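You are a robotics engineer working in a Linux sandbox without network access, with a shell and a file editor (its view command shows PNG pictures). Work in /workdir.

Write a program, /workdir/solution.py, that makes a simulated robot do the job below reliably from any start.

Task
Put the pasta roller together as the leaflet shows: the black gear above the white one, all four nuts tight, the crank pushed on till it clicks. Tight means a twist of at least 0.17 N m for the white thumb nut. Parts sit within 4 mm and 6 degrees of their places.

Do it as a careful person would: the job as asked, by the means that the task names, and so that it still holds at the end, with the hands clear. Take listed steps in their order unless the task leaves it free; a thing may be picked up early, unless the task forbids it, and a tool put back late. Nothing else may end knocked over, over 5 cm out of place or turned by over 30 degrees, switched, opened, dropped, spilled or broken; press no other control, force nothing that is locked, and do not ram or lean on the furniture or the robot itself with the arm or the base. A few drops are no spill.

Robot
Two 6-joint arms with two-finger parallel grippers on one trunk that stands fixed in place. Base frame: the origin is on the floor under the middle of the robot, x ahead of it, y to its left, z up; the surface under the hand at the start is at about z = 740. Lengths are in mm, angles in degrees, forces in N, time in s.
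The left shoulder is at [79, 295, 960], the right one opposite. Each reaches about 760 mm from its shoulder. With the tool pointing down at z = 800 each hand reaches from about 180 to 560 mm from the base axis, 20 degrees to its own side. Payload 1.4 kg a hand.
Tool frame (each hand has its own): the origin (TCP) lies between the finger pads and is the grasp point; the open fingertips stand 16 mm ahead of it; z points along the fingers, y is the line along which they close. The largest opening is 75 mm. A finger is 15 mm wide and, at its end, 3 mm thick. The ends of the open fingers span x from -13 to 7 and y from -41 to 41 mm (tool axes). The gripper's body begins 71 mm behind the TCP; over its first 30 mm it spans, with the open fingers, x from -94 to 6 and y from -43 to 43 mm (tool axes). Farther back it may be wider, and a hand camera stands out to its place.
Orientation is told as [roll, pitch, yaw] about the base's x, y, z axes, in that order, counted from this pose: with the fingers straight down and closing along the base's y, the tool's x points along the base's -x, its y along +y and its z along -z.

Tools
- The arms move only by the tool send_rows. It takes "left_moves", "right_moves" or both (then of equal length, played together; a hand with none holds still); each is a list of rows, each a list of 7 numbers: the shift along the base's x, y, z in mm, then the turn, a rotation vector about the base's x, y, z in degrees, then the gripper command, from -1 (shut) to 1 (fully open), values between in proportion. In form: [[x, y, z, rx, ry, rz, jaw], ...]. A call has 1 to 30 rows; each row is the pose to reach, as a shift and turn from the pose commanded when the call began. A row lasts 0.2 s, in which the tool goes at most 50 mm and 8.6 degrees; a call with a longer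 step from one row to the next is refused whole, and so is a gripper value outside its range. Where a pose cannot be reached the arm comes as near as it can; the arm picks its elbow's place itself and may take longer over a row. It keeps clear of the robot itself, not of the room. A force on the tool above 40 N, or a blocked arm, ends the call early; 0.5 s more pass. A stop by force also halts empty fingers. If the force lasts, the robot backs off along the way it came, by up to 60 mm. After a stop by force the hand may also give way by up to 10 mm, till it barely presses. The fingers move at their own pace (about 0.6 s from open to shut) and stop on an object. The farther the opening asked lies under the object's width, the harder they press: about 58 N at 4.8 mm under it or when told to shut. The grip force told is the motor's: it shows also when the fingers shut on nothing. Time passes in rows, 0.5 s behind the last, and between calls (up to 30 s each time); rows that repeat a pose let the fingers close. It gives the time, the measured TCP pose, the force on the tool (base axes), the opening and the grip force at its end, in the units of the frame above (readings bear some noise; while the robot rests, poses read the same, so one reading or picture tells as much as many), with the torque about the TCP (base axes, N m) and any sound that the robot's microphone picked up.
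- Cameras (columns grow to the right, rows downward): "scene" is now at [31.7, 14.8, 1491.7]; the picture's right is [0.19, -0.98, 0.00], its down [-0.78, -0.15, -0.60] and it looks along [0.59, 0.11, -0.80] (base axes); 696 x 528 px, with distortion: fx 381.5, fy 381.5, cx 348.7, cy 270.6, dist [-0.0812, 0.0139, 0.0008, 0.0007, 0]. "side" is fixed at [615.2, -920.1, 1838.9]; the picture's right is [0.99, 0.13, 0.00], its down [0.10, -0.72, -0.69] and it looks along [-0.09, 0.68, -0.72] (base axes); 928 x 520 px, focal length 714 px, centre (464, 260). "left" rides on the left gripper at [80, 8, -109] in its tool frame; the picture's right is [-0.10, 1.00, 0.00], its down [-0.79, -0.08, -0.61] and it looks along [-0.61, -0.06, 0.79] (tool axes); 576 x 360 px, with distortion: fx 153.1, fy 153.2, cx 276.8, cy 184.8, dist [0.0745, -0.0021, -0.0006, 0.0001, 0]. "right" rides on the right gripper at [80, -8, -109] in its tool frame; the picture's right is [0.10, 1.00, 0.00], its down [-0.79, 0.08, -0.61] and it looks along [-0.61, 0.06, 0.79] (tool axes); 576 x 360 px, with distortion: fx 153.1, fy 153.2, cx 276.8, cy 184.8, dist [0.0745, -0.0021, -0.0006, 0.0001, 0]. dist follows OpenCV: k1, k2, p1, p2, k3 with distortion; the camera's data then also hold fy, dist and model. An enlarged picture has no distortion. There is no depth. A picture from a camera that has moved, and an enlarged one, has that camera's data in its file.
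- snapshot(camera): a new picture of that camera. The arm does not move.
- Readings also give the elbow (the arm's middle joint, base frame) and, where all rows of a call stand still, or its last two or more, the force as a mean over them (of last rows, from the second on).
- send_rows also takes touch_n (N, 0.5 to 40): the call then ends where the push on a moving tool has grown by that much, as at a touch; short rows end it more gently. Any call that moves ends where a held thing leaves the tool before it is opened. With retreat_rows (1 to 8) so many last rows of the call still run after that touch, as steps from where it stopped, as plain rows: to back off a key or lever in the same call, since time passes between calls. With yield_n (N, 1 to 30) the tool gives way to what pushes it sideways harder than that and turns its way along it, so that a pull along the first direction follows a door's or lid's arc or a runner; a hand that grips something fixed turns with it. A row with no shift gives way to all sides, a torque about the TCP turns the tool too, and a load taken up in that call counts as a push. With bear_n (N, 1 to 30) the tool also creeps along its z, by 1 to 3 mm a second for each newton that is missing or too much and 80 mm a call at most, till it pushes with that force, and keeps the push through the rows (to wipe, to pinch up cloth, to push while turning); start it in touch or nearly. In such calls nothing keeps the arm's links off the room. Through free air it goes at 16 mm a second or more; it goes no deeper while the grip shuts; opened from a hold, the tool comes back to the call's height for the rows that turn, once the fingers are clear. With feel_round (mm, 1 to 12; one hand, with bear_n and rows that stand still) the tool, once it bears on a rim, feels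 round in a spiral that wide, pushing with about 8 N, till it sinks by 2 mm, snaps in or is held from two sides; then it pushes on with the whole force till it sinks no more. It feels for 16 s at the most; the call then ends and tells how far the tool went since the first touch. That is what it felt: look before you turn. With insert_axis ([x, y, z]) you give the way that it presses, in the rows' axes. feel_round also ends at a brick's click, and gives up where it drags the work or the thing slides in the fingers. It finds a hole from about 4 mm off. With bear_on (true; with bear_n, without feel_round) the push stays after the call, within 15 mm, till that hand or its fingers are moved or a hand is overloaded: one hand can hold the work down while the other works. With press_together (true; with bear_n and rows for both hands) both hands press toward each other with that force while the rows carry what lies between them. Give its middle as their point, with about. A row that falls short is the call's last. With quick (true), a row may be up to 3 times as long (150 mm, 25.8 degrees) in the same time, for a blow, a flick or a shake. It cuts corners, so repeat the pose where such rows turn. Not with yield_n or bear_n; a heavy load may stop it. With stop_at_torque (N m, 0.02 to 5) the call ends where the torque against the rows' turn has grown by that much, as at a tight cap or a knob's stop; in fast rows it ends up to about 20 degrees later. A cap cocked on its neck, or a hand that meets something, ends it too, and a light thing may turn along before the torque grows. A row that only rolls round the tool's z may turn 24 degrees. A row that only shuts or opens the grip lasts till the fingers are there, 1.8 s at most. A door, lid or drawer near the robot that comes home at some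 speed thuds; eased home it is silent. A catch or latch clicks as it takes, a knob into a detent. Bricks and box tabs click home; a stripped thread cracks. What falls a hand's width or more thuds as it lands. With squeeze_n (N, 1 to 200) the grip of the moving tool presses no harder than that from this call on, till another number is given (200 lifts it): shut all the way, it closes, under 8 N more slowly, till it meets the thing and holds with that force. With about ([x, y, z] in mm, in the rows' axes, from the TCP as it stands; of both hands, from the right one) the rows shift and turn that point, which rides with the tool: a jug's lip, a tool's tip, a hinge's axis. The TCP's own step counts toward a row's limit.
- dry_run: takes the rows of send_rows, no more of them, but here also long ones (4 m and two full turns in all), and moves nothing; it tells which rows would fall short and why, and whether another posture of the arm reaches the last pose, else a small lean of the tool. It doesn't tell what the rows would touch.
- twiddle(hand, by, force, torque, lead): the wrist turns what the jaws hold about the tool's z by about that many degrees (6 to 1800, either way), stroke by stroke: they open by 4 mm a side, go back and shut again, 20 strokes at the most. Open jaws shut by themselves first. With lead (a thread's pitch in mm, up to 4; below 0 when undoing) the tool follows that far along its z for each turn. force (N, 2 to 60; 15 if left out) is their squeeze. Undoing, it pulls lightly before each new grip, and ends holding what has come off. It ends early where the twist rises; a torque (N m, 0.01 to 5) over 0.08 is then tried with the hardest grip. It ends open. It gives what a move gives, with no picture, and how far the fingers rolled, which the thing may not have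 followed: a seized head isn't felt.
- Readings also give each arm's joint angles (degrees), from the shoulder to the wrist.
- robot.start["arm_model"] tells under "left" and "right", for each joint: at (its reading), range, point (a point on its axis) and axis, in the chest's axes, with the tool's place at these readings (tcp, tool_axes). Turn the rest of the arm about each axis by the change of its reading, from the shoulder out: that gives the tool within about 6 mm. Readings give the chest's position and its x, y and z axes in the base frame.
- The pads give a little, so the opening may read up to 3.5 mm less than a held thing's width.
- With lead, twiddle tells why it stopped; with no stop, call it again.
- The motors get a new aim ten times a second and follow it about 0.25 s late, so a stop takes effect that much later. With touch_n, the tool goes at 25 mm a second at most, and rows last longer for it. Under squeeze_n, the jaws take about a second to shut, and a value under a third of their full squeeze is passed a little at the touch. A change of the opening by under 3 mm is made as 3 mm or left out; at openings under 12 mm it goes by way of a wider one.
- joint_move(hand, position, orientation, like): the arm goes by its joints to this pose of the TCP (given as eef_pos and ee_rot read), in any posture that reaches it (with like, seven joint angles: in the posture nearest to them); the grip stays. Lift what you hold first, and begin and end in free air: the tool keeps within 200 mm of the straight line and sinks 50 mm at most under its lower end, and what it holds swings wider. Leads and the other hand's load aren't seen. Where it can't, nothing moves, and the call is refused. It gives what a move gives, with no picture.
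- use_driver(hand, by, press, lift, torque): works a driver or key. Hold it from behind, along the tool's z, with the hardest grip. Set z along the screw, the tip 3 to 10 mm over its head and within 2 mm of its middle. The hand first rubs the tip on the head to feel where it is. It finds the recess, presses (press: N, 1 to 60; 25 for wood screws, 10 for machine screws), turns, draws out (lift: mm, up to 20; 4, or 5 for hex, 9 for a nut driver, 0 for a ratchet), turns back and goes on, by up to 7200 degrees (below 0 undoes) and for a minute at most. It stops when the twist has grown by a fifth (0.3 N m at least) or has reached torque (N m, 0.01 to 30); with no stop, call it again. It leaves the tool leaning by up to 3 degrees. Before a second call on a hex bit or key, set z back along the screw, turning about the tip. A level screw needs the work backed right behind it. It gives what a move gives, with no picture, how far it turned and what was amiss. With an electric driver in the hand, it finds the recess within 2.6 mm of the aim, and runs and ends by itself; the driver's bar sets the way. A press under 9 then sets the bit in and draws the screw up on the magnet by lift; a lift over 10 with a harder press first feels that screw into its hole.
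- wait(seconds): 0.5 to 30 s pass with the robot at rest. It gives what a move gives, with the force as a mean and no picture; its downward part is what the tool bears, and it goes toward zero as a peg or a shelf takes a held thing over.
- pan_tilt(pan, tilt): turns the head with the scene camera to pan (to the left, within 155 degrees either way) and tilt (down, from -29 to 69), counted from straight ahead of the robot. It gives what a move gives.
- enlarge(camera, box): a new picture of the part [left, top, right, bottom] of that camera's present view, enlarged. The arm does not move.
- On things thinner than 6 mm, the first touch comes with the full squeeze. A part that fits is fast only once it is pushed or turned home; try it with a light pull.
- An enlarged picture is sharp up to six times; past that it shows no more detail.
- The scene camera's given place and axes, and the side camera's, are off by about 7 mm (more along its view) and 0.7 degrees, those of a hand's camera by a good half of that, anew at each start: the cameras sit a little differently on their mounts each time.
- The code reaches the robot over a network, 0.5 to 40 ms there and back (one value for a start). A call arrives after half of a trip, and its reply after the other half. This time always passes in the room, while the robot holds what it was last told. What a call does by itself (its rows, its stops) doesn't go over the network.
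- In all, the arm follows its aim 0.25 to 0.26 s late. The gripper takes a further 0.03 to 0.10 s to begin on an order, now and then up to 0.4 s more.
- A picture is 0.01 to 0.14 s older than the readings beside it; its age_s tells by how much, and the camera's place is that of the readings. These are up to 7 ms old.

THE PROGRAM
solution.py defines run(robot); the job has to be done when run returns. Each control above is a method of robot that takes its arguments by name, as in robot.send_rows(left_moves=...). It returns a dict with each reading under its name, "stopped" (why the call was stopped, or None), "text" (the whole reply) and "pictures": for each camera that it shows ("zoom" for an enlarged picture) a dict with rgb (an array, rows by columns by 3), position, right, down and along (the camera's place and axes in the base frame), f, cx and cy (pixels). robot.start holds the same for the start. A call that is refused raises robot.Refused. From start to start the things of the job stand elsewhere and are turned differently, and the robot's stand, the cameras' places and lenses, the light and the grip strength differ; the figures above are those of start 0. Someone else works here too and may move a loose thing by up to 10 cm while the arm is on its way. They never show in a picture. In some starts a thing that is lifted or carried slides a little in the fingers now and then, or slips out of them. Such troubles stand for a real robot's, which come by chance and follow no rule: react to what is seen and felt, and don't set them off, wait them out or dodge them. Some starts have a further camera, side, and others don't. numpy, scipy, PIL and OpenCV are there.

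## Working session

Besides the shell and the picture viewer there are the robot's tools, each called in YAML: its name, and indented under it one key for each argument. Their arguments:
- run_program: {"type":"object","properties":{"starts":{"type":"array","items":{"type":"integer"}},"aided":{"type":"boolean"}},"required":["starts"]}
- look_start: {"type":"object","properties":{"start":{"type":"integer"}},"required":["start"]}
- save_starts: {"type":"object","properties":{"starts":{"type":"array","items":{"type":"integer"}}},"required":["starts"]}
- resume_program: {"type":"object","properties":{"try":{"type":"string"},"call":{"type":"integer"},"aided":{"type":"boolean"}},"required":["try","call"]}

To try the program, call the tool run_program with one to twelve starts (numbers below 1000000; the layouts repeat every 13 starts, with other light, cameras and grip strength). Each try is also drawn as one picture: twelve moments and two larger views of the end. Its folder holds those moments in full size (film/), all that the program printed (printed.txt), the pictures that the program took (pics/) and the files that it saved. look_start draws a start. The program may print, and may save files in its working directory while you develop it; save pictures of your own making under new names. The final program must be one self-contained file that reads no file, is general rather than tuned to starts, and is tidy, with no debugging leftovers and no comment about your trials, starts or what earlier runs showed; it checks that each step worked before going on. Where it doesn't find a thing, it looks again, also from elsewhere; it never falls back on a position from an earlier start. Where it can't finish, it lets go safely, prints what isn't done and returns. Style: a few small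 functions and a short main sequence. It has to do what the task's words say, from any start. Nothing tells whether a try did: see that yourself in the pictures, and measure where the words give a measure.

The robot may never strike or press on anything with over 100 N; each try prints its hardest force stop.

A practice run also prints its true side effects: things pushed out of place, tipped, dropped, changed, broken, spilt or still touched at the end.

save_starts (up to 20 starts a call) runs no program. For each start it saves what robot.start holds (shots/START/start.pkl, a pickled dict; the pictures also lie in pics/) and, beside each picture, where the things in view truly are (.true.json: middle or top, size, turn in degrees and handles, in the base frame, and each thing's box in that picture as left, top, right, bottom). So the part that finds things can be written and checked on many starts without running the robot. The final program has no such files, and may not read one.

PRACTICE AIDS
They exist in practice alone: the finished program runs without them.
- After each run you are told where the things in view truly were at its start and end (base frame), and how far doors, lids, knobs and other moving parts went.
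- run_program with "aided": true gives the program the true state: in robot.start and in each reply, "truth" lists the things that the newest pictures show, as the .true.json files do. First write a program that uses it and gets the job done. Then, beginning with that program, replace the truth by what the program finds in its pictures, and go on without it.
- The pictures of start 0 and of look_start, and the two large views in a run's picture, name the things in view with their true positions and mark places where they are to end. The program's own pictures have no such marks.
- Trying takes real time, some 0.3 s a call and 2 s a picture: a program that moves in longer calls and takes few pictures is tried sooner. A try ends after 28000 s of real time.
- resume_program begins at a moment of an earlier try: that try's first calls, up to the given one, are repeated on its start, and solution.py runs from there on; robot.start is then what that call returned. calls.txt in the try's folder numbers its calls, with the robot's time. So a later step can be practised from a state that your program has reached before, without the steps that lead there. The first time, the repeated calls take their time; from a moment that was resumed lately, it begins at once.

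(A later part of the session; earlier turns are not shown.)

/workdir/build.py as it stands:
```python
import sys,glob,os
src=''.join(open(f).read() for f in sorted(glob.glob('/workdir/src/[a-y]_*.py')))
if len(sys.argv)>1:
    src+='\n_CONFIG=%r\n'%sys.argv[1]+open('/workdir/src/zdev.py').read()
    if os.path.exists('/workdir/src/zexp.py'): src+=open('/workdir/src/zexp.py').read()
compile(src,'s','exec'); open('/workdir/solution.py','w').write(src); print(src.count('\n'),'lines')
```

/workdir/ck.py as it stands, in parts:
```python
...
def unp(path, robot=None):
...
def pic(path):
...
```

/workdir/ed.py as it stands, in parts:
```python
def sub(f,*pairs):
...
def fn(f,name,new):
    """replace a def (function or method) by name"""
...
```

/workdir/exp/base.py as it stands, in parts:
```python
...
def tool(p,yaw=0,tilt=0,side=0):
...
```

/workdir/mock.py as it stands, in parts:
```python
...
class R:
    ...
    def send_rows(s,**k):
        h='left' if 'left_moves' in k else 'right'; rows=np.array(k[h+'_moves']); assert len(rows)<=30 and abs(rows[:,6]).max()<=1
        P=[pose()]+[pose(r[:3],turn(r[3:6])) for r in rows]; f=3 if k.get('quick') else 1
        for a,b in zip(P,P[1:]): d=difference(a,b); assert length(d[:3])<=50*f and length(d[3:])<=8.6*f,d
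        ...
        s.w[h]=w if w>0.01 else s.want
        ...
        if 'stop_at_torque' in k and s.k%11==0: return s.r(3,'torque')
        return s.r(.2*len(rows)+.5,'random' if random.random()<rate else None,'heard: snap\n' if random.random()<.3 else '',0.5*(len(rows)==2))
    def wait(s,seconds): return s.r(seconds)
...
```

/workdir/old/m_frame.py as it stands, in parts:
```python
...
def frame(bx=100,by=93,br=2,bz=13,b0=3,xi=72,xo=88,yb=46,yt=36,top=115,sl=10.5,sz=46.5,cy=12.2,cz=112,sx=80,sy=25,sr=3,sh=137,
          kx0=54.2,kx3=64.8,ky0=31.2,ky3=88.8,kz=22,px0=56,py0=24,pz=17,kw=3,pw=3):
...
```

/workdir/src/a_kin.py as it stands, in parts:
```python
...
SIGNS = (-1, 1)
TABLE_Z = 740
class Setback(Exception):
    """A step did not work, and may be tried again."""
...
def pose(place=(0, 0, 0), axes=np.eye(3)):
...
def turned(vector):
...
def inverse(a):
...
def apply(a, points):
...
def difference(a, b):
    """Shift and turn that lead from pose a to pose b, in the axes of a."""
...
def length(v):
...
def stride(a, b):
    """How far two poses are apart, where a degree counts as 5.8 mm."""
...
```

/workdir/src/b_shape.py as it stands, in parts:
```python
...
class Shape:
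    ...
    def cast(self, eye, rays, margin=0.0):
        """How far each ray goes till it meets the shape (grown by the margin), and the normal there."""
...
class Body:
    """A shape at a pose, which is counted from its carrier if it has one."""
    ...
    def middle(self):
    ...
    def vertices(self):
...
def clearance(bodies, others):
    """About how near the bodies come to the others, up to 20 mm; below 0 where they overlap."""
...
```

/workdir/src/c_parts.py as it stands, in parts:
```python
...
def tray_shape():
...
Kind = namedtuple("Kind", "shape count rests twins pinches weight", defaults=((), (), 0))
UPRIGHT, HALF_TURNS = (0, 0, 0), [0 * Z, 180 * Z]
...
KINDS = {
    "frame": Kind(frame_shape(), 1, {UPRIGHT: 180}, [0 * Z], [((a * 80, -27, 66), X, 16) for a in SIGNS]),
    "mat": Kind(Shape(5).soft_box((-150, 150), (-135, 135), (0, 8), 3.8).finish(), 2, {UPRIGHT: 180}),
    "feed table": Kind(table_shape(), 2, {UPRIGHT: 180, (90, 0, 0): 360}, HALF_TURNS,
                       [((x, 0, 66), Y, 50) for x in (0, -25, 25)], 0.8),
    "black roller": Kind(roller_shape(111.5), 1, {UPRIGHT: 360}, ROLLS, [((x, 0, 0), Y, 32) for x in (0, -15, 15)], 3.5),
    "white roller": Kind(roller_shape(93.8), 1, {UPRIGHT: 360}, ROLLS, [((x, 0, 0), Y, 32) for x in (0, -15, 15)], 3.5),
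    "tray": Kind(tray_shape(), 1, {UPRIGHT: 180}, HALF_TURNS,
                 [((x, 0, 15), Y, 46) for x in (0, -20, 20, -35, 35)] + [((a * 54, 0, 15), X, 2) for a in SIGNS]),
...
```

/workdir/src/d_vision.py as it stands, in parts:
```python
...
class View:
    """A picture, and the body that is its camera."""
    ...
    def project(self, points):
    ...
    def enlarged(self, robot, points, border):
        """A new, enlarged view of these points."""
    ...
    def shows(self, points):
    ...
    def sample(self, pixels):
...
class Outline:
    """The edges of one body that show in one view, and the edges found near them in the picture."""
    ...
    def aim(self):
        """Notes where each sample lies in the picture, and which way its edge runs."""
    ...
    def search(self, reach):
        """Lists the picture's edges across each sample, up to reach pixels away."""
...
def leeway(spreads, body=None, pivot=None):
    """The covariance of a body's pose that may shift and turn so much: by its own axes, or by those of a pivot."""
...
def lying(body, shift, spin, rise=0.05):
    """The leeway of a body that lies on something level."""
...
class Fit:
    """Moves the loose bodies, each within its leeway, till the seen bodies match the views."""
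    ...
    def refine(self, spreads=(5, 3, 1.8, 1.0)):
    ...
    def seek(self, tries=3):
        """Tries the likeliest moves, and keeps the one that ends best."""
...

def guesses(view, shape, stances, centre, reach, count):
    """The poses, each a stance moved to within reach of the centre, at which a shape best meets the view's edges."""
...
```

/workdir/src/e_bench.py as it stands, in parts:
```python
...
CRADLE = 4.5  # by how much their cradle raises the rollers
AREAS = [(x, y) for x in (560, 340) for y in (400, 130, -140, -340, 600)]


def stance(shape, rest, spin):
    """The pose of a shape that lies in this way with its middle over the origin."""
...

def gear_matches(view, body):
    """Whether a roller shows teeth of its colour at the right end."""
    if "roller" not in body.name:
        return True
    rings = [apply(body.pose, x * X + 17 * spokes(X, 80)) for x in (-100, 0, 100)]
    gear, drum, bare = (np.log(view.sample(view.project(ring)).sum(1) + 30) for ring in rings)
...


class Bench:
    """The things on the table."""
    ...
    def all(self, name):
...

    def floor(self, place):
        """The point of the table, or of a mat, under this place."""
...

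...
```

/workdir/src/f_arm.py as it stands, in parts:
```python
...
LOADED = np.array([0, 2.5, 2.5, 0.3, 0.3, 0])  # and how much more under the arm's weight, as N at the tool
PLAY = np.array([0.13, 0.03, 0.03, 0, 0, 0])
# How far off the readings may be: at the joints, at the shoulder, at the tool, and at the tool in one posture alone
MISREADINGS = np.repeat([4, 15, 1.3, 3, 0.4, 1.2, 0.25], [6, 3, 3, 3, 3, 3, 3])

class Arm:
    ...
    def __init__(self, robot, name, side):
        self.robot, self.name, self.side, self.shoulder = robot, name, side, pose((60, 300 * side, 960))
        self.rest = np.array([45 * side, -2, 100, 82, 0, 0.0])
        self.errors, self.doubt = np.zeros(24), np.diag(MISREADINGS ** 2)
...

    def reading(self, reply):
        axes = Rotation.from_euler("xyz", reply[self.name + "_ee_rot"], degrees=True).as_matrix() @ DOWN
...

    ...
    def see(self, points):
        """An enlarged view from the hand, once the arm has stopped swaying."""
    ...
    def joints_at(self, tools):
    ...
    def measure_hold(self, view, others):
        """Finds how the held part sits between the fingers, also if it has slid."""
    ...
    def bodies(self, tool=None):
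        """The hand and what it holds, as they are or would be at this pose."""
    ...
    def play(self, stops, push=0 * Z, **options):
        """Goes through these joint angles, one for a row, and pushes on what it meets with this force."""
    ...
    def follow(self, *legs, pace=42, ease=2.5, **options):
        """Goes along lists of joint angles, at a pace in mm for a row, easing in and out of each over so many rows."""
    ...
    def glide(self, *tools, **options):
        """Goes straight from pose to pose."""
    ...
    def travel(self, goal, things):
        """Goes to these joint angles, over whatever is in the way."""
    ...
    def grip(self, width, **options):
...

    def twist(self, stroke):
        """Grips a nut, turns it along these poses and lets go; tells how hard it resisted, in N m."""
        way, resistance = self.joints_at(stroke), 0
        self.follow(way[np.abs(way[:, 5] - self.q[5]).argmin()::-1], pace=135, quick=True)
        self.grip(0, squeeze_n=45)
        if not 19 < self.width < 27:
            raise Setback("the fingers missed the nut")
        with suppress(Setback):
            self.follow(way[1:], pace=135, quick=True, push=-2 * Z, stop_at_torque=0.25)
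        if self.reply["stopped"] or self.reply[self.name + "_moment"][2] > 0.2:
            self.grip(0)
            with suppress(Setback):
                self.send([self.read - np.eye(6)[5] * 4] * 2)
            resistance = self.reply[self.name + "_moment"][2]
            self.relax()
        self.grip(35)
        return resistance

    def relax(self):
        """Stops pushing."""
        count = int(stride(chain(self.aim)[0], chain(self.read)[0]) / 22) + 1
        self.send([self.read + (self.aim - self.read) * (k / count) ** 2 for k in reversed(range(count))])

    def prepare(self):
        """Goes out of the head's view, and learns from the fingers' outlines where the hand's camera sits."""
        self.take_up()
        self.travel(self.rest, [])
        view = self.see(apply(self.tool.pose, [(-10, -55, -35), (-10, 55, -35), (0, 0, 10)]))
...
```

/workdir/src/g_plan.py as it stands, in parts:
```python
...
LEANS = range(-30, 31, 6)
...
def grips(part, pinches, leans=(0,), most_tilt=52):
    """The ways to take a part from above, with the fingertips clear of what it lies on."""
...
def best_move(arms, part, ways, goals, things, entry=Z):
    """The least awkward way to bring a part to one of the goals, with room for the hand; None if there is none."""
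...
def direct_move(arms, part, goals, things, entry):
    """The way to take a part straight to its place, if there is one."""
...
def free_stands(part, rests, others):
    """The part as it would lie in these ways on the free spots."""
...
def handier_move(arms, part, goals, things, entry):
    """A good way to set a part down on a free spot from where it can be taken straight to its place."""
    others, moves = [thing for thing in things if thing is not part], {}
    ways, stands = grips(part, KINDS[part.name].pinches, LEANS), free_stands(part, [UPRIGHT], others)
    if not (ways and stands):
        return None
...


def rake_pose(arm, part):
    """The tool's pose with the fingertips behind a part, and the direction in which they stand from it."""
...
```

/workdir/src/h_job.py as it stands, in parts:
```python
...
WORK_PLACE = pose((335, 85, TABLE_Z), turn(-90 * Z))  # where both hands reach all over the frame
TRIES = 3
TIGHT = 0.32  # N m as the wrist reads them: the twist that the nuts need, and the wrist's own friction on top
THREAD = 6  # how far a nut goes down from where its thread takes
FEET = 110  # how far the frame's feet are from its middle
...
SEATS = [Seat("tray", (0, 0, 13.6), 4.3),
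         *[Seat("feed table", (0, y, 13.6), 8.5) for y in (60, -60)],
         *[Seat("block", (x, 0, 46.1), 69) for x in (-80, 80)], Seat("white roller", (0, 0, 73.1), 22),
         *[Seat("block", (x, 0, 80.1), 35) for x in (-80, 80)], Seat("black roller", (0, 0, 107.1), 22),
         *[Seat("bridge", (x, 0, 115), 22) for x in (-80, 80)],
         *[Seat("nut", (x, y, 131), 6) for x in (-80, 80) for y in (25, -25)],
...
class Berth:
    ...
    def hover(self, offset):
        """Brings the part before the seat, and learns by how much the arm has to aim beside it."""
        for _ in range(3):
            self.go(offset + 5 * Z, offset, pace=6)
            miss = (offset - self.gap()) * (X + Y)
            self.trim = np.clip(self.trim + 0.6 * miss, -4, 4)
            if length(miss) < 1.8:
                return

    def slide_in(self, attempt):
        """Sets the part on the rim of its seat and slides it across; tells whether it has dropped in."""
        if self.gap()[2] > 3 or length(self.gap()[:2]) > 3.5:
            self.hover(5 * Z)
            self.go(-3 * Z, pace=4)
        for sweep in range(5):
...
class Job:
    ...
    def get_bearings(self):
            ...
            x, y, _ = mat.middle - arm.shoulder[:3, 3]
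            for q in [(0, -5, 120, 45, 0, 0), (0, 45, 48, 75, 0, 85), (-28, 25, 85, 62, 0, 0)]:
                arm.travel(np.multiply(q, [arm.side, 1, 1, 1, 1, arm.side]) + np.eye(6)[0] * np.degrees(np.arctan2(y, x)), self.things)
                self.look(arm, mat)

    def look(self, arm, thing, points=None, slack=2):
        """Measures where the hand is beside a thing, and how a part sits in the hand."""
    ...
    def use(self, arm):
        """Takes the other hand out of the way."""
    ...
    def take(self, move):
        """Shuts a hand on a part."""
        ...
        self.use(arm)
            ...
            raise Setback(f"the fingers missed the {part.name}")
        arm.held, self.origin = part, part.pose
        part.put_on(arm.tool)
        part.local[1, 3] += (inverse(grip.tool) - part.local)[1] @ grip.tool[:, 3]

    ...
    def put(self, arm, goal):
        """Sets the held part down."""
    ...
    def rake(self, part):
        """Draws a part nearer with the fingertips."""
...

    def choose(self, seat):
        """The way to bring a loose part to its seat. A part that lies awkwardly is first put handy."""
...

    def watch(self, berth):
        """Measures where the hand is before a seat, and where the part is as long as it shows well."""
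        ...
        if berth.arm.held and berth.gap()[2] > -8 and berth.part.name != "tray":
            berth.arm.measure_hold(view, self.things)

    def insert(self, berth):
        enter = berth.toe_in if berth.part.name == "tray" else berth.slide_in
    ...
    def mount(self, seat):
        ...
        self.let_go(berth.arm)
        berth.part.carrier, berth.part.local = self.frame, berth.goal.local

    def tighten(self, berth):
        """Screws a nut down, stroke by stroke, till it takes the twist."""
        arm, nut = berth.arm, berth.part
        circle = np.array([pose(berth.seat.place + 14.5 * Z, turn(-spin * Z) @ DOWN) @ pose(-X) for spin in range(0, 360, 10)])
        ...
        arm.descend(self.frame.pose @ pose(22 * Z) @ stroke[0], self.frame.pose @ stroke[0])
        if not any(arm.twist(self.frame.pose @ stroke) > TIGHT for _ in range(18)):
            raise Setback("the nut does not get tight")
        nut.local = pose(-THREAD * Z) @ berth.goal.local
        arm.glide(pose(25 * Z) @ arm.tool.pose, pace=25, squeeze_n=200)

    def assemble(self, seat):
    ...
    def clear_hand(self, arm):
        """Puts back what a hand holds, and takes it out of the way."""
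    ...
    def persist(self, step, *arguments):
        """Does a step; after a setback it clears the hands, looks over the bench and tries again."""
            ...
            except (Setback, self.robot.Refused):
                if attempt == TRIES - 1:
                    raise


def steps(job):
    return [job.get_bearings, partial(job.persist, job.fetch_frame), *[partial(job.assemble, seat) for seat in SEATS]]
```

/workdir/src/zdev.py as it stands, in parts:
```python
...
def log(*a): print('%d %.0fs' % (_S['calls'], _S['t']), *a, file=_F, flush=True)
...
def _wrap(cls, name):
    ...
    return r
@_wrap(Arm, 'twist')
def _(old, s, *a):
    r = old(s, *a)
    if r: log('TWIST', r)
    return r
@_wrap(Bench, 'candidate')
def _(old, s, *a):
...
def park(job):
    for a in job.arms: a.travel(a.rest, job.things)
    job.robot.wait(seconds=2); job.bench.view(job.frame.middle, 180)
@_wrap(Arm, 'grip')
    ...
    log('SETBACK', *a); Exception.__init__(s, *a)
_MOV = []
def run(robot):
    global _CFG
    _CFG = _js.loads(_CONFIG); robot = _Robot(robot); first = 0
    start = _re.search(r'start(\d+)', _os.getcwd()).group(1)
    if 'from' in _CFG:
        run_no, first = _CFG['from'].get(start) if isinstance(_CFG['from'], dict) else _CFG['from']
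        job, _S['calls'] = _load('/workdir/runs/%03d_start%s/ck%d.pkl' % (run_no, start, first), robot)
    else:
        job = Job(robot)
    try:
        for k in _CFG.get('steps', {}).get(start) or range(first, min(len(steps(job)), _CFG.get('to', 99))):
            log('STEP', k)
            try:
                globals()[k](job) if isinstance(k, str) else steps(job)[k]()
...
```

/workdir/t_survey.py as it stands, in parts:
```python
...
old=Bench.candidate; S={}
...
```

```bash
cd /workdir && cp -r src src_017 && python - <<'E'
from ed import *
s=open('src/e_bench.py').read()
i=s.index('    def floor(self')
s=s[:i]+'''    def floor(self, point):
        """The height of the table, the mat or the machine below this point."""
        supports = [thing for thing in self.things if thing.name in GROUNDS or thing.carrier in self.things]
        falls = [thing.shape.cast(apply(inverse(thing.pose), point), -thing.pose[2:3, :3])[0][0] for thing in supports]
        return max([TABLE_Z] + [point[2] - fall for fall in falls])

    def area(self, place, reach, height=4):
        """A view of what lies so high over the table around a place."""
        centre = np.array([*place[:2], TABLE_Z + height])
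        return Area(self.whole.enlarged(self.robot, around(centre, reach + 30), 0), centre, reach)

    def candidate(self, view, name, at):
        """A thing of this kind fitted to the view near this pose, and how well it shows there."""
        body = Body(KINDS[name].shape, at, name=name)
        sight, foot = body.middle - view.camera.pose[:3, 3], body.vertices[:, 2].min()
        floor = TABLE_Z if name in GROUNDS else self.floor([*body.middle[:2], foot + 15]) + CRADLE * ("roller" in name)
        body.local = pose(sight / sight[2] * (floor - foot)) @ at
        fit = Fit([view], [body], {body: lying(body, 4, 2.5)}, self.things).seek(1)
        shown = sum(len(o.points) for o in fit.outlines) / max(len(Outline(view, body).points), 1)
        return fit.score() * min(1, shown / 0.7) * gear_matches(view, body) * view.shows(body.vertices).mean(), body

    def find(self, name, areas, least, toppled=False):
        """Adds the missing things of a kind that show at least so well in these areas."""
        kind, candidates, found = KINDS[name], [], []
        rests = kind.rests if toppled else [UPRIGHT]
        stances = [stance(kind.shape, rest, spin) for rest in rests for spin in range(0, kind.rests[rest], 6)]
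        for area in areas:
            poses = guesses(*area, kind.shape, stances, 2 * kind.count + 2 * len(rests))
            candidates += [self.candidate(area.view, name, at) for at in poses]
        for score, body in sorted(candidates, key=lambda candidate: -candidate[0]):
            rivals = [thing for thing in self.things if (thing.name == "mat") == (name == "mat") and name != "frame"]
            apart = all(length(body.middle - rival.middle) > 1.5 * body.shape.half[:2].min() for rival in rivals)
            if name in self.missing() and score > least and apart and clearance([body], rivals) > -2:
                found.append(body)
                self.things.append(body)
        return found

    def missing(self):
        return [name for name, kind in KINDS.items() if len(self.all(name)) < kind.count]

    def survey(self):
        """Finds the frame and the mats, sets the camera right by them, and then finds the parts."""
        self.things.clear()
        overview, areas = self.whole.enlarged(self.robot, list(product((250, 750), (-400, 650), [TABLE_Z])), 0), []
        for name in GROUNDS:
            found = self.find(name, [Area(overview, np.array([500, y, TABLE_Z]), 200) for y in (-170, 130, 430)], 0.45)
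            if not found:
                raise Setback(f"no {name} to be seen")
            areas += [self.area(thing.middle, 145) for thing in found]
            loose = {self.whole.camera: leeway([5, 5, 10, 0.7, 0.7, 0.7]), **{t: lying(t, 30, 5) for t in self.things}}
            Fit([area.view for area in areas], self.things, loose).refine((8, 5, 3, 1.8, 1.0))
        self.complete(areas[1:])

    def complete(self, areas, toppled=False):
        """Looks for the missing things in these areas, and then all over the table and on top of the machine."""
        for name in self.missing():
            self.find(name, areas, 0.6, toppled)
        if self.missing():
            areas = [self.area(place, 150) for place in PLACES] + [self.area(frame.middle, 110, 88) for frame in self.all("frame")]
        for name in self.missing():
            self.find(name, areas, 0.5, toppled)

    def find_again(self, thing):
        """Looks for a large thing around the place where it was last."""
        self.things.remove(thing)
        for body in self.find(thing.name, [self.area(thing.middle, 170, 0)], 0.45):
            thing.local = min([body.pose @ turned(twin) for twin in HALF_TURNS], key=lambda twin: stride(twin, thing.pose))
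            self.things.remove(body)
        self.things.append(thing)

    def review(self, doubtful):
        """Looks whether the loose things still lie where they did, and for those that do not."""
        areas = []
        for thing in [thing for thing in self.things if not thing.carrier]:
            if all(length((thing.middle - area.centre)[:2]) > 130 for area in areas):
                areas.append(self.area(thing.middle, 145))
            nearest = min(areas, key=lambda area: length(thing.middle - area.centre))
            gone = Fit([nearest.view], [thing], {thing: lying(thing, 3, 2)}, self.things).seek().score() < 0.5
            if thing.name not in GROUNDS and (gone or thing is doubtful):
                self.things.remove(thing)
            elif gone:
                self.find_again(thing)
        self.complete(areas, toppled=True)
'''
s=s.replace('''AREAS = [(x, y) for x in (560, 340) for y in (400, 130, -140, -340, 600)]
''','''GROUNDS = ("frame", "mat")  # the things that others lie on
PLACES = [(x, y) for x in (560, 340) for y in (400, 130, -140, -340, 600)]
Area = namedtuple("Area", "view centre reach")


def around(centre, reach):
    return centre + list(product((-reach, reach), (-reach, reach), (0, 70)))
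''')
open('src/e_bench.py','w').write(s)
sub('d_vision.py','def guesses(view, shape, stances, centre, reach, count):','def guesses(view, centre, reach, shape, stances, count):')
sub('c_parts.py','''{UPRIGHT: 180, (90, 0, 0): 360}, HALF_TURNS,
                       [((x, 0, 66), Y, 50) for x in (0, -25, 25)], 0.8),''','''{UPRIGHT: 180, (90, 0, 0): 360, (180, 0, 0): 180}, HALF_TURNS,
                       [((x, 0, 66), Y, 50) for x in (0, -25, 25)] + [((a * 59.5, 0, 25), X, 3) for a in SIGNS], 0.8),''',
 '"tray": Kind(tray_shape(), 1, {UPRIGHT: 180}','"tray": Kind(tray_shape(), 1, {UPRIGHT: 180, (90, 0, 0): 360, (180, 0, 0): 180}')
sub('g_plan.py','''    ways, stands = grips(part, KINDS[part.name].pinches, LEANS), free_stands(part, [UPRIGHT], others)
''','''    rests = [tuple(twin) for twin in kind.twins if tuple(twin) in kind.rests]
    ways, stands = grips(part, kind.pinches, LEANS), free_stands(part, rests, others)
''','''    others, moves = [thing for thing in things if thing is not part], {}
''','''    kind, others, moves = KINDS[part.name], [thing for thing in things if thing is not part], {}
''','''def rake_pose(''','''def righting_move(arms, part, things):
    """A way to lay a part on its side, if it is upside down."""
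    rests = [(90, 0, 0), (-90, 0, 0)] if part.pose[2, 2] < -0.5 and (90, 0, 0) in KINDS[part.name].rests else []
    stands = free_stands(part, rests, [thing for thing in things if thing is not part])
    return best_move(arms, part, grips(part, KINDS[part.name].pinches), [stand.pose for stand in stands], things)


def rake_pose(''')
sub('h_job.py','''        for _ in range(3):
            parts = sorted((part for part in self.bench.all(seat.name) if not part.carrier), key=lambda part: part.middle[0])
            if not parts:
                raise Setback(f"no {seat.name} to be seen")
            if move := direct_move(self.arms, parts[0], goals, self.things, entry):
                return move
            if move := handier_move(self.arms, parts[0], goals, self.things, entry):
                self.take(move)
                self.put(move.arm, move.goal)
            else:
                self.rake(parts[0])
''','''        loose = [part for part in self.bench.all(seat.name) if not part.carrier] or self.search(seat.name)
        part = min(loose, key=lambda thing: thing.middle[0])
        for _ in range(5):
            if move := direct_move(self.arms, part, goals, self.things, entry):
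                return move
            if move := handier_move(self.arms, part, goals, self.things, entry) or righting_move(self.arms, part, self.things):
                self.take(move)
                self.put(move.arm, move.goal)
            else:
                self.rake(part)
''','''    def choose(self, seat):''','''    def search(self, name):
        """Looks for a missing part with the hands' cameras, around the frame."""
        for arm in self.arms:
            self.use(arm)
            arm.travel(arm.lookout(SIDELONG, -arm.side * 5), self.things)
            self.look(arm, self.frame)
            places = apply(self.frame.pose, [(0, 130, 4), (-130 * arm.side, 100, 4), (-130 * arm.side, -20, 4)])
            if found := self.bench.find(name, [Area(arm.see(around(place, 70)), place, 80) for place in places], 0.5, True):
                return found
        raise Setback(f"no {name} to be seen")

    def choose(self, seat):''','''            for q in [(0, -5, 120, 45, 0, 0), (0, 45, 48, 75, 0, 85), (-28, 25, 85, 62, 0, 0)]:
                arm.travel(np.multiply(q, [arm.side, 1, 1, 1, 1, arm.side]) + np.eye(6)[0] * np.degrees(np.arctan2(y, x)), self.things)
''','''            for posture in LOOKOUTS:
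                arm.travel(arm.mirrored(posture) + np.eye(6)[0] * np.degrees(np.arctan2(y, x)), self.things)
''','arm.lookout(SIDELONG, -arm.side * 5)','arm.mirrored(LOOKOUTS[1])','TRIES = 3\n','''TRIES = 4
LOOKOUTS = [(0, -5, 120, 45, 0, 0), (0, 45, 48, 75, 0, 85), (-28, 25, 85, 62, 0, 0)]  # joint angles of the left arm
''','TIGHT = 0.32  # N m as the wrist reads them: the twist that the nuts need, and the wrist\'s own friction on top\n','',
'''        if not any(arm.twist(self.frame.pose @ stroke) > TIGHT for _ in range(18)):
            raise Setback("the nut does not get tight")
        nut.local = pose(-THREAD * Z) @ berth.goal.local
        arm.glide(pose(25 * Z) @ arm.tool.pose, pace=25, squeeze_n=200)
''','''        if not any(arm.twist(self.frame.pose @ stroke) for _ in range(18)):
            raise Setback("the nut does not get tight")
        arm.glide(pose(25 * Z) @ arm.tool.pose, pace=25, squeeze_n=200)
        self.confirm(berth, pose(-THREAD * Z) @ berth.goal.local)
''','arm, nut = berth.arm, berth.part','arm = berth.arm',
'''        berth.part.carrier, berth.part.local = self.frame, berth.goal.local
''','''        self.confirm(berth, berth.goal.local)

    def confirm(self, berth, place):
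        """Looks whether a part that was let go sits in this place of the frame."""
        part = berth.part
        part.carrier, part.local = self.frame, place
        view = self.watch(berth)
        fit = Fit([view], [part], {part: leeway([2, 2, 3, 3, 3, 3])}, self.things + berth.arm.bodies()[:3]).seek()
        log('CONFIRM', part.name, '%.2f' % fit.score(), sum(len(o.points) for o in fit.outlines), difference(place, part.local))
        part.local = place
''','''            berth.arm.measure_hold(view, self.things)
''','''            berth.arm.measure_hold(view, self.things)
        return view
''','        arm.held, self.origin = part, part.pose\n','        arm.held, arm.heard, self.origin = part, "", part.pose\n')
sub('f_arm.py','self.rest = np.array([45 * side, -2, 100, 82, 0, 0.0])','self.rest = self.mirrored((45, -2, 100, 82, 0, 0))','''    def reading(self''','''    def mirrored(self, q):
        """This arm's counterpart of the left arm's joint angles."""
        return np.multiply(q, [self.side, 1.0, 1, 1, self.side, self.side])

    def reading(self''','PLAY = np.array([0.13, 0.03, 0.03, 0, 0, 0])\n','''PLAY = np.array([0.13, 0.03, 0.03, 0, 0, 0])
TIGHT = 0.4  # N m as the wrist reads them: the twist that the nuts need, and the joints' own friction on top
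''')
fn('f_arm.py','twist','''
    def twist(self, stroke):
        """Grips a nut, turns it along these poses and lets go; tells whether it is tight."""
        way, tight = self.joints_at(stroke), False
        self.follow(way[np.abs(way[:, 5] - self.q[5]).argmin()::-1], pace=135, quick=True)
        self.grip(0, squeeze_n=45)
        if not 19 < self.width < 27:
            raise Setback("the fingers missed the nut")
        with suppress(Setback):
            self.follow(way[1:], pace=135, quick=True, push=-2 * Z, stop_at_torque=TIGHT)
        if self.reply["stopped"] or self.reply[self.name + "_moment"][2] > TIGHT / 2:
            self.grip(0)
            tight = self.resists()
            self.relax()
        self.grip(35)
        return tight

    def resists(self):
        """Whether what the fingers hold stands a tight twist, put on in small steps."""
        begin = self.tool.pose
        for angle in range(6, 25, 6):
            log('TWIST', angle, self.reply[self.name + "_moment"][2], '%.1f %.1f' % (self.read[5], self.aim[5]), self.width)
            if self.reply[self.name + "_moment"][2] < TIGHT:
                with suppress(Setback):
                    self.play([self.joints_at(begin @ turned(angle * Z))])
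        return self.reply[self.name + "_moment"][2] >= TIGHT
''')
sub('zdev.py','''@_wrap(Arm, 'twist')
def _(old, s, *a):
    r = old(s, *a)
    if r: log('TWIST', r)
    return r
''','''@_wrap(Job, 'tighten')
def _(old, s, b):
    if 'nuts' not in _CFG or SEATS.index(b.seat) % 4 == _S['start'] % 4: old(s, b)
''',"    if 'from' in _CFG:","    _S['start'] = int(start)\n    if 'from' in _CFG:","job.bench.view(job.frame.middle, 180)","job.bench.area(job.frame.middle, 150)","SEATS.index(b.seat) % 4","[x.place for x in SEATS].index(b.seat.place) % 4")
E
cat > t_false.py <<'E'
from ck import *
for s,p in ((7,286),(11,284)):
    job,_=unp(f'runs/017_start{s}/ck18.pkl'); b=job.bench
    v=View(pic(f'runs/017_start{s}/pics/{p}_zoom'),b.whole.camera)
    S=[]; old=Bench.candidate
    def cand(self,view,name,at):
        r=old(self,view,name,at); r[1].sc=r[0]; return r
    Bench.candidate=cand
    for name in ('nut','block','bridge','crank','feed table','tray','white roller'):
        for h in (4,88):
            Bench.missing=lambda s:[name]; t=time.time()
            F=b.find(name,[Area(v,np.r_[job.frame.middle[:2],740+h],145)],0.3,True)
            print(s,name,h,'%.0fs'%(time.time()-t),[(round(f.sc,2),*f.middle.round().astype(int).tolist()) for f in F[:3]])
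            for f in F: b.things.remove(f)
    Bench.candidate=old
E
python t_false.py | sed 's/np.float64//g'; python t_survey.py 0 6 10 2>&1 | cut -c1-150
```

```text
7 nut 4 2s [((0.67), 407, -11, 765), ((0.44), 381, 210, 752), ((0.39), 274, -6, 765)]
7 nut 88 1s [((0.65), 407, -11, 765), ((0.39), 274, -6, 765), ((0.3), 463, -49, 752)]
7 block 4 2s [((0.67), 400, -2, 768), ((0.46), 254, 4, 765), ((0.41), 401, 35, 768)]
7 block 88 2s [((0.41), 401, 35, 768)]
7 bridge 4 0s []
7 bridge 88 1s [((0.3), 329, 65, 759)]
7 crank 4 1s []
7 crank 88 1s []
7 feed table 4 1s []
7 feed table 88 1s []
7 tray 4 1s [((0.87), 268, 40, 764)]
7 tray 88 1s []
7 white roller 4 0s []
7 white roller 88 0s []
11 nut 4 2s [((0.58), 406, -7, 765), ((0.42), 373, 210, 752), ((0.41), 273, -6, 765)]
11 nut 88 2s [((0.58), 406, -7, 765), ((0.41), 273, -6, 765), ((0.32), 466, -34, 752)]
11 block 4 3s [((0.5), 399, 5, 768), ((0.43), 250, 4, 768)]
11 block 88 3s [((0.57), 396, 43, 772)]
11 bridge 4 1s []
11 bridge 88 1s []
11 crank 4 1s []
11 crank 88 1s []
11 feed table 4 1s []
11 feed table 88 1s []
11 tray 4 1s []
11 tray 88 1s []
11 white roller 4 0s []
11 white roller 88 0s []
Traceback (most recent call last):
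  File "/workdir/t_survey.py", line 15, in <module>
    S.clear(); t=time.time(); b=Bench(Fake(n)); c0=b.whole.camera.local; b.survey(); T=start_truth(n)
                                      ~~~~^^^
  File "/workdir/t_survey.py", line 3, in __init__
    def __init__(s,n): s.P=[e['pic'] for e in load(8,n) if e['kind']=='pic']
                                              ~~~~^^^^^
  File "/workdir/dev.py", line 6, in load
    def load(n,s='*'): return pickle.load(open(glob.glob(f'/workdir/runs/{n:03d}_start{s}/log.pkl')[0],'rb'))
                                               ~~~~~~~~~~~~~~~~~~~~~~~~~~~~~~~~~~~~~~~~~~~~~~~~~~~~^^^
IndexError: list index out of range
```

```bash
cd /workdir && python - <<'E'
from ed import *
sub('e_bench.py','''def gear_matches(view, body):
    """Whether a roller shows teeth of its colour at the right end."""
    if "roller" not in body.name:
        return True
''','''def colours_match(view, body):
    """Whether only the frame is red, and a roller shows teeth of its colour at the right end."""
    if "roller" not in body.name:
        insides = np.vstack([(corners + corners.mean(0)) / 2 for corners in body.shape.corners])
        red, green, _ = view.sample(view.project(apply(body.pose, insides))).T
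        return body.name == "frame" or np.mean(red > 2 * green) < 0.5
''','* gear_matches(view','* colours_match(view')
E
python t_false.py | sed 's/np.float64//g' | grep -v '\[\]'; ls -d runs/008*; python t_survey.py $(ls -d runs/008* | sed 's/.*start//' | head -4) 2>&1 | cut -c1-150
```

```text
7 nut 4 2s [((0.44), 381, 210, 752), ((0.36), 252, -5, 765), ((0.35), 453, -63, 752)]
7 nut 88 2s [((0.3), 463, -49, 752)]
7 block 4 3s [((0.46), 254, 4, 765)]
7 bridge 88 1s [((0.3), 329, 65, 759)]
11 nut 4 2s [((0.42), 373, 210, 752), ((0.41), 273, -6, 765), ((0.38), 250, -6, 765)]
11 nut 88 2s [((0.41), 273, -6, 765), ((0.32), 466, -34, 752)]
11 block 4 3s [((0.43), 250, 4, 768)]
runs/008_start10
runs/008_start12
runs/008_start6
runs/008_start8
runs/008_start9
10 9s [] [ 0.05  1.16  3.2   0.75 -0.16  0.09]
   frame [0.69] false 0.40 [-8.8 -1.3 -0. ]
   mat [0.77 0.78] false 0.61
   feed table [0.75 0.66] false 0.59 [-7.1 -0.9 -0. ] [-6.9 -1.4 -0. ]
   black roller [0.6] false 0.00 [-6.8 -1.2 -0.5]
   white roller [0.72] false 0.36 [-7.3 -0.4 -0.5]
   tray [0.81] false 0.44 [-9.3 -2.   0. ]
   crank [0.74] false 0.29
   bridge [0.85 0.83] false 0.41 [-7.6 -1.1 -0.1] [-7.5 -1.1 -0.1]
   block [0.78 0.68 0.69 0.69] false 0.42 [-8.8 -1.9 -0. ] [-8.5 -2.   0. ] [-8.3 -2.3  0. ] [-9.  -1.6  0. ]
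   nut [0.85 0.9  0.89 0.87] false 0.38 [-8. -2.  0.] [-8.3 -1.8  0. ] [-8.6 -2.6  0. ] [-7.8 -2.2  0. ]
12 9s [] [ 0.12  0.06 -2.1   0.55 -0.18  0.15]
   frame [0.77] false 0.37 [-3.6 -1.2 -0. ]
   mat [0.78 0.82] false 0.59
   feed table [0.85 0.77] false 0.47 [-1.5 -1.  -0. ] [-1.3 -1.  -0. ]
   black roller [0.79] false 0.00 [-1.6 -0.3 -0.5]
   white roller [0.75] false 0.30 [-2.   0.2 -0.5]
   tray [0.92] false 0.47 [-4.4 -2.3 -0. ]
   crank [0.75] false 0.26
   bridge [0.87 0.87] false 0.45 [-2.5 -1.3 -0.1] [-2.2 -1.5 -0.1]
   block [0.74 0.79 0.78 0.77] false 0.52 [-3.8 -1.6  0. ] [-4.  -1.7  0. ] [-4.2 -1.9  0. ] [-3.6 -1.5  0. ]
   nut [0.91 0.89 0.9  0.81] false 0.38 [-3.4 -1.7  0. ] [-3.5 -1.9  0. ] [-3.8 -2.1  0. ] [-4.1 -2.2  0. ]
6 14s [] [ 0.09 -0.47 -1.99 -0.61 -0.48  0.35]
   frame [0.77] false 0.40 [-12.7  -8.9   0. ]
   mat [0.73 0.81] false 0.48
   feed table [0.87 0.79] false 0.40 [-13.   -8.4  -0. ] [-11.9  -7.5  -0. ]
   black roller [0.8] false 0.00 [-12.5  -8.4  -0.5]
   white roller [0.79] false 0.56 [-12.   -8.3  -0.5]
   tray [0.85] false 0.51 [-11.   -8.3   0. ]
   crank [0.75] false 0.38
   bridge [0.88 0.88] false 0.43 [-11.8  -8.5  -0.1] [-11.6  -7.9  -0.1]
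   block [0.83 0.83 0.81 0.79] false 0.30 [-10.6  -9.2   0. ] [-10.9  -9.1  -0. ] [-10.3  -9.3   0. ] [-10.   -9.5   0. ]
   nut [0.89 0.85 0.9  0.84] false 0.44 [-10.4  -9.1   0. ] [-10.7  -8.8  -0. ] [-9.8 -9.2  0. ] [-10.2  -9.2   0. ]
8 9s [] [-0.08 -1.8  -9.92 -0.53  0.21 -0.18]
   frame [0.79] false 0.33 [-3.4 -0.7 -0. ]
   mat [0.74 0.79] false 0.55
   feed table [0.83 0.73] false 0.40 [-0.8  0.1 -0. ] [-0.5 -0.3 -0. ]
   black roller [0.73] false 0.00 [-0.8  0.8 -0.5]
   white roller [0.77] false 0.00 [-1.1  0.5 -0.5]
   tray [0.93] false 0.46 [-5.  -1.2  0. ]
   crank [0.75] false 0.24
   bridge [0.83 0.82] false 0.46 [-1.4 -0.7 -0.1] [-1.6 -0.2 -0.1]
   block [0.79 0.8  0.78 0.77] false 0.36 [-4.9 -0.3  0. ] [-3.9 -0.2  0. ] [-4.9 -0.5  0. ] [-5.  -0.6  0.1]
   nut [0.91 0.9  0.83 0.85] false 0.38 [-3.6 -1.2  0. ] [-4.6 -1.5  0. ] [-4.7 -1.7  0. ] [-4.7 -1.8  0. ]
```

```bash
cd /workdir && python - <<'E'
from ed import *
fn('h_job.py','steps','''
def run(robot):
    job, to_fit = Job(robot), list(SEATS)
    try:
        job.persist(job.get_bearings)
        job.persist(job.fetch_frame)
        while to_fit:
            job.assemble(to_fit[0])
            del to_fit[0]
    except (Setback, robot.Refused) as setback:
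        print(f"Not finished: {setback}. Still to fit: {', '.join(seat.name for seat in to_fit)}.")
    job.withdraw()
''')
sub('h_job.py','''                if attempt == TRIES - 1:
                    raise
''','''                if attempt == TRIES - 1:
                    raise

    def withdraw(self):
        for arm in self.arms:
            for _ in range(TRIES):
                with suppress(Setback, self.robot.Refused):
                    self.clear_hand(arm)
                    break
''')
sub('zdev.py','_MOV = []\n','''_MOV = []
def steps(job):
    return [partial(job.persist, job.get_bearings), partial(job.persist, job.fetch_frame), *[partial(job.assemble, seat) for seat in SEATS], partial(park, job)]
''','    for a in job.arms: a.travel(a.rest, job.things)\n','    job.withdraw()\n')
E
sed -i "s/0.5\*(len(rows)==2))/0.5*(s.k%11==0 and s.k>0))/; s/^r=R()$/r=R(); dev.log=lambda *a:0/" mock.py; python mock.py 4 | tail -3;  python mock.py 5 0.01 | tail -8; python build.py '{"fits":1,"skip":1,"nuts":1}'
```

```text
calls 620 pics 81 time 951
  SB random
  SB the block does not show where it was
  SB the block does not show where it was
  SB the nut does not show where it was
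  SB random
  SB random
  SB random
calls 696 pics 87 time 1043
1639 lines
```

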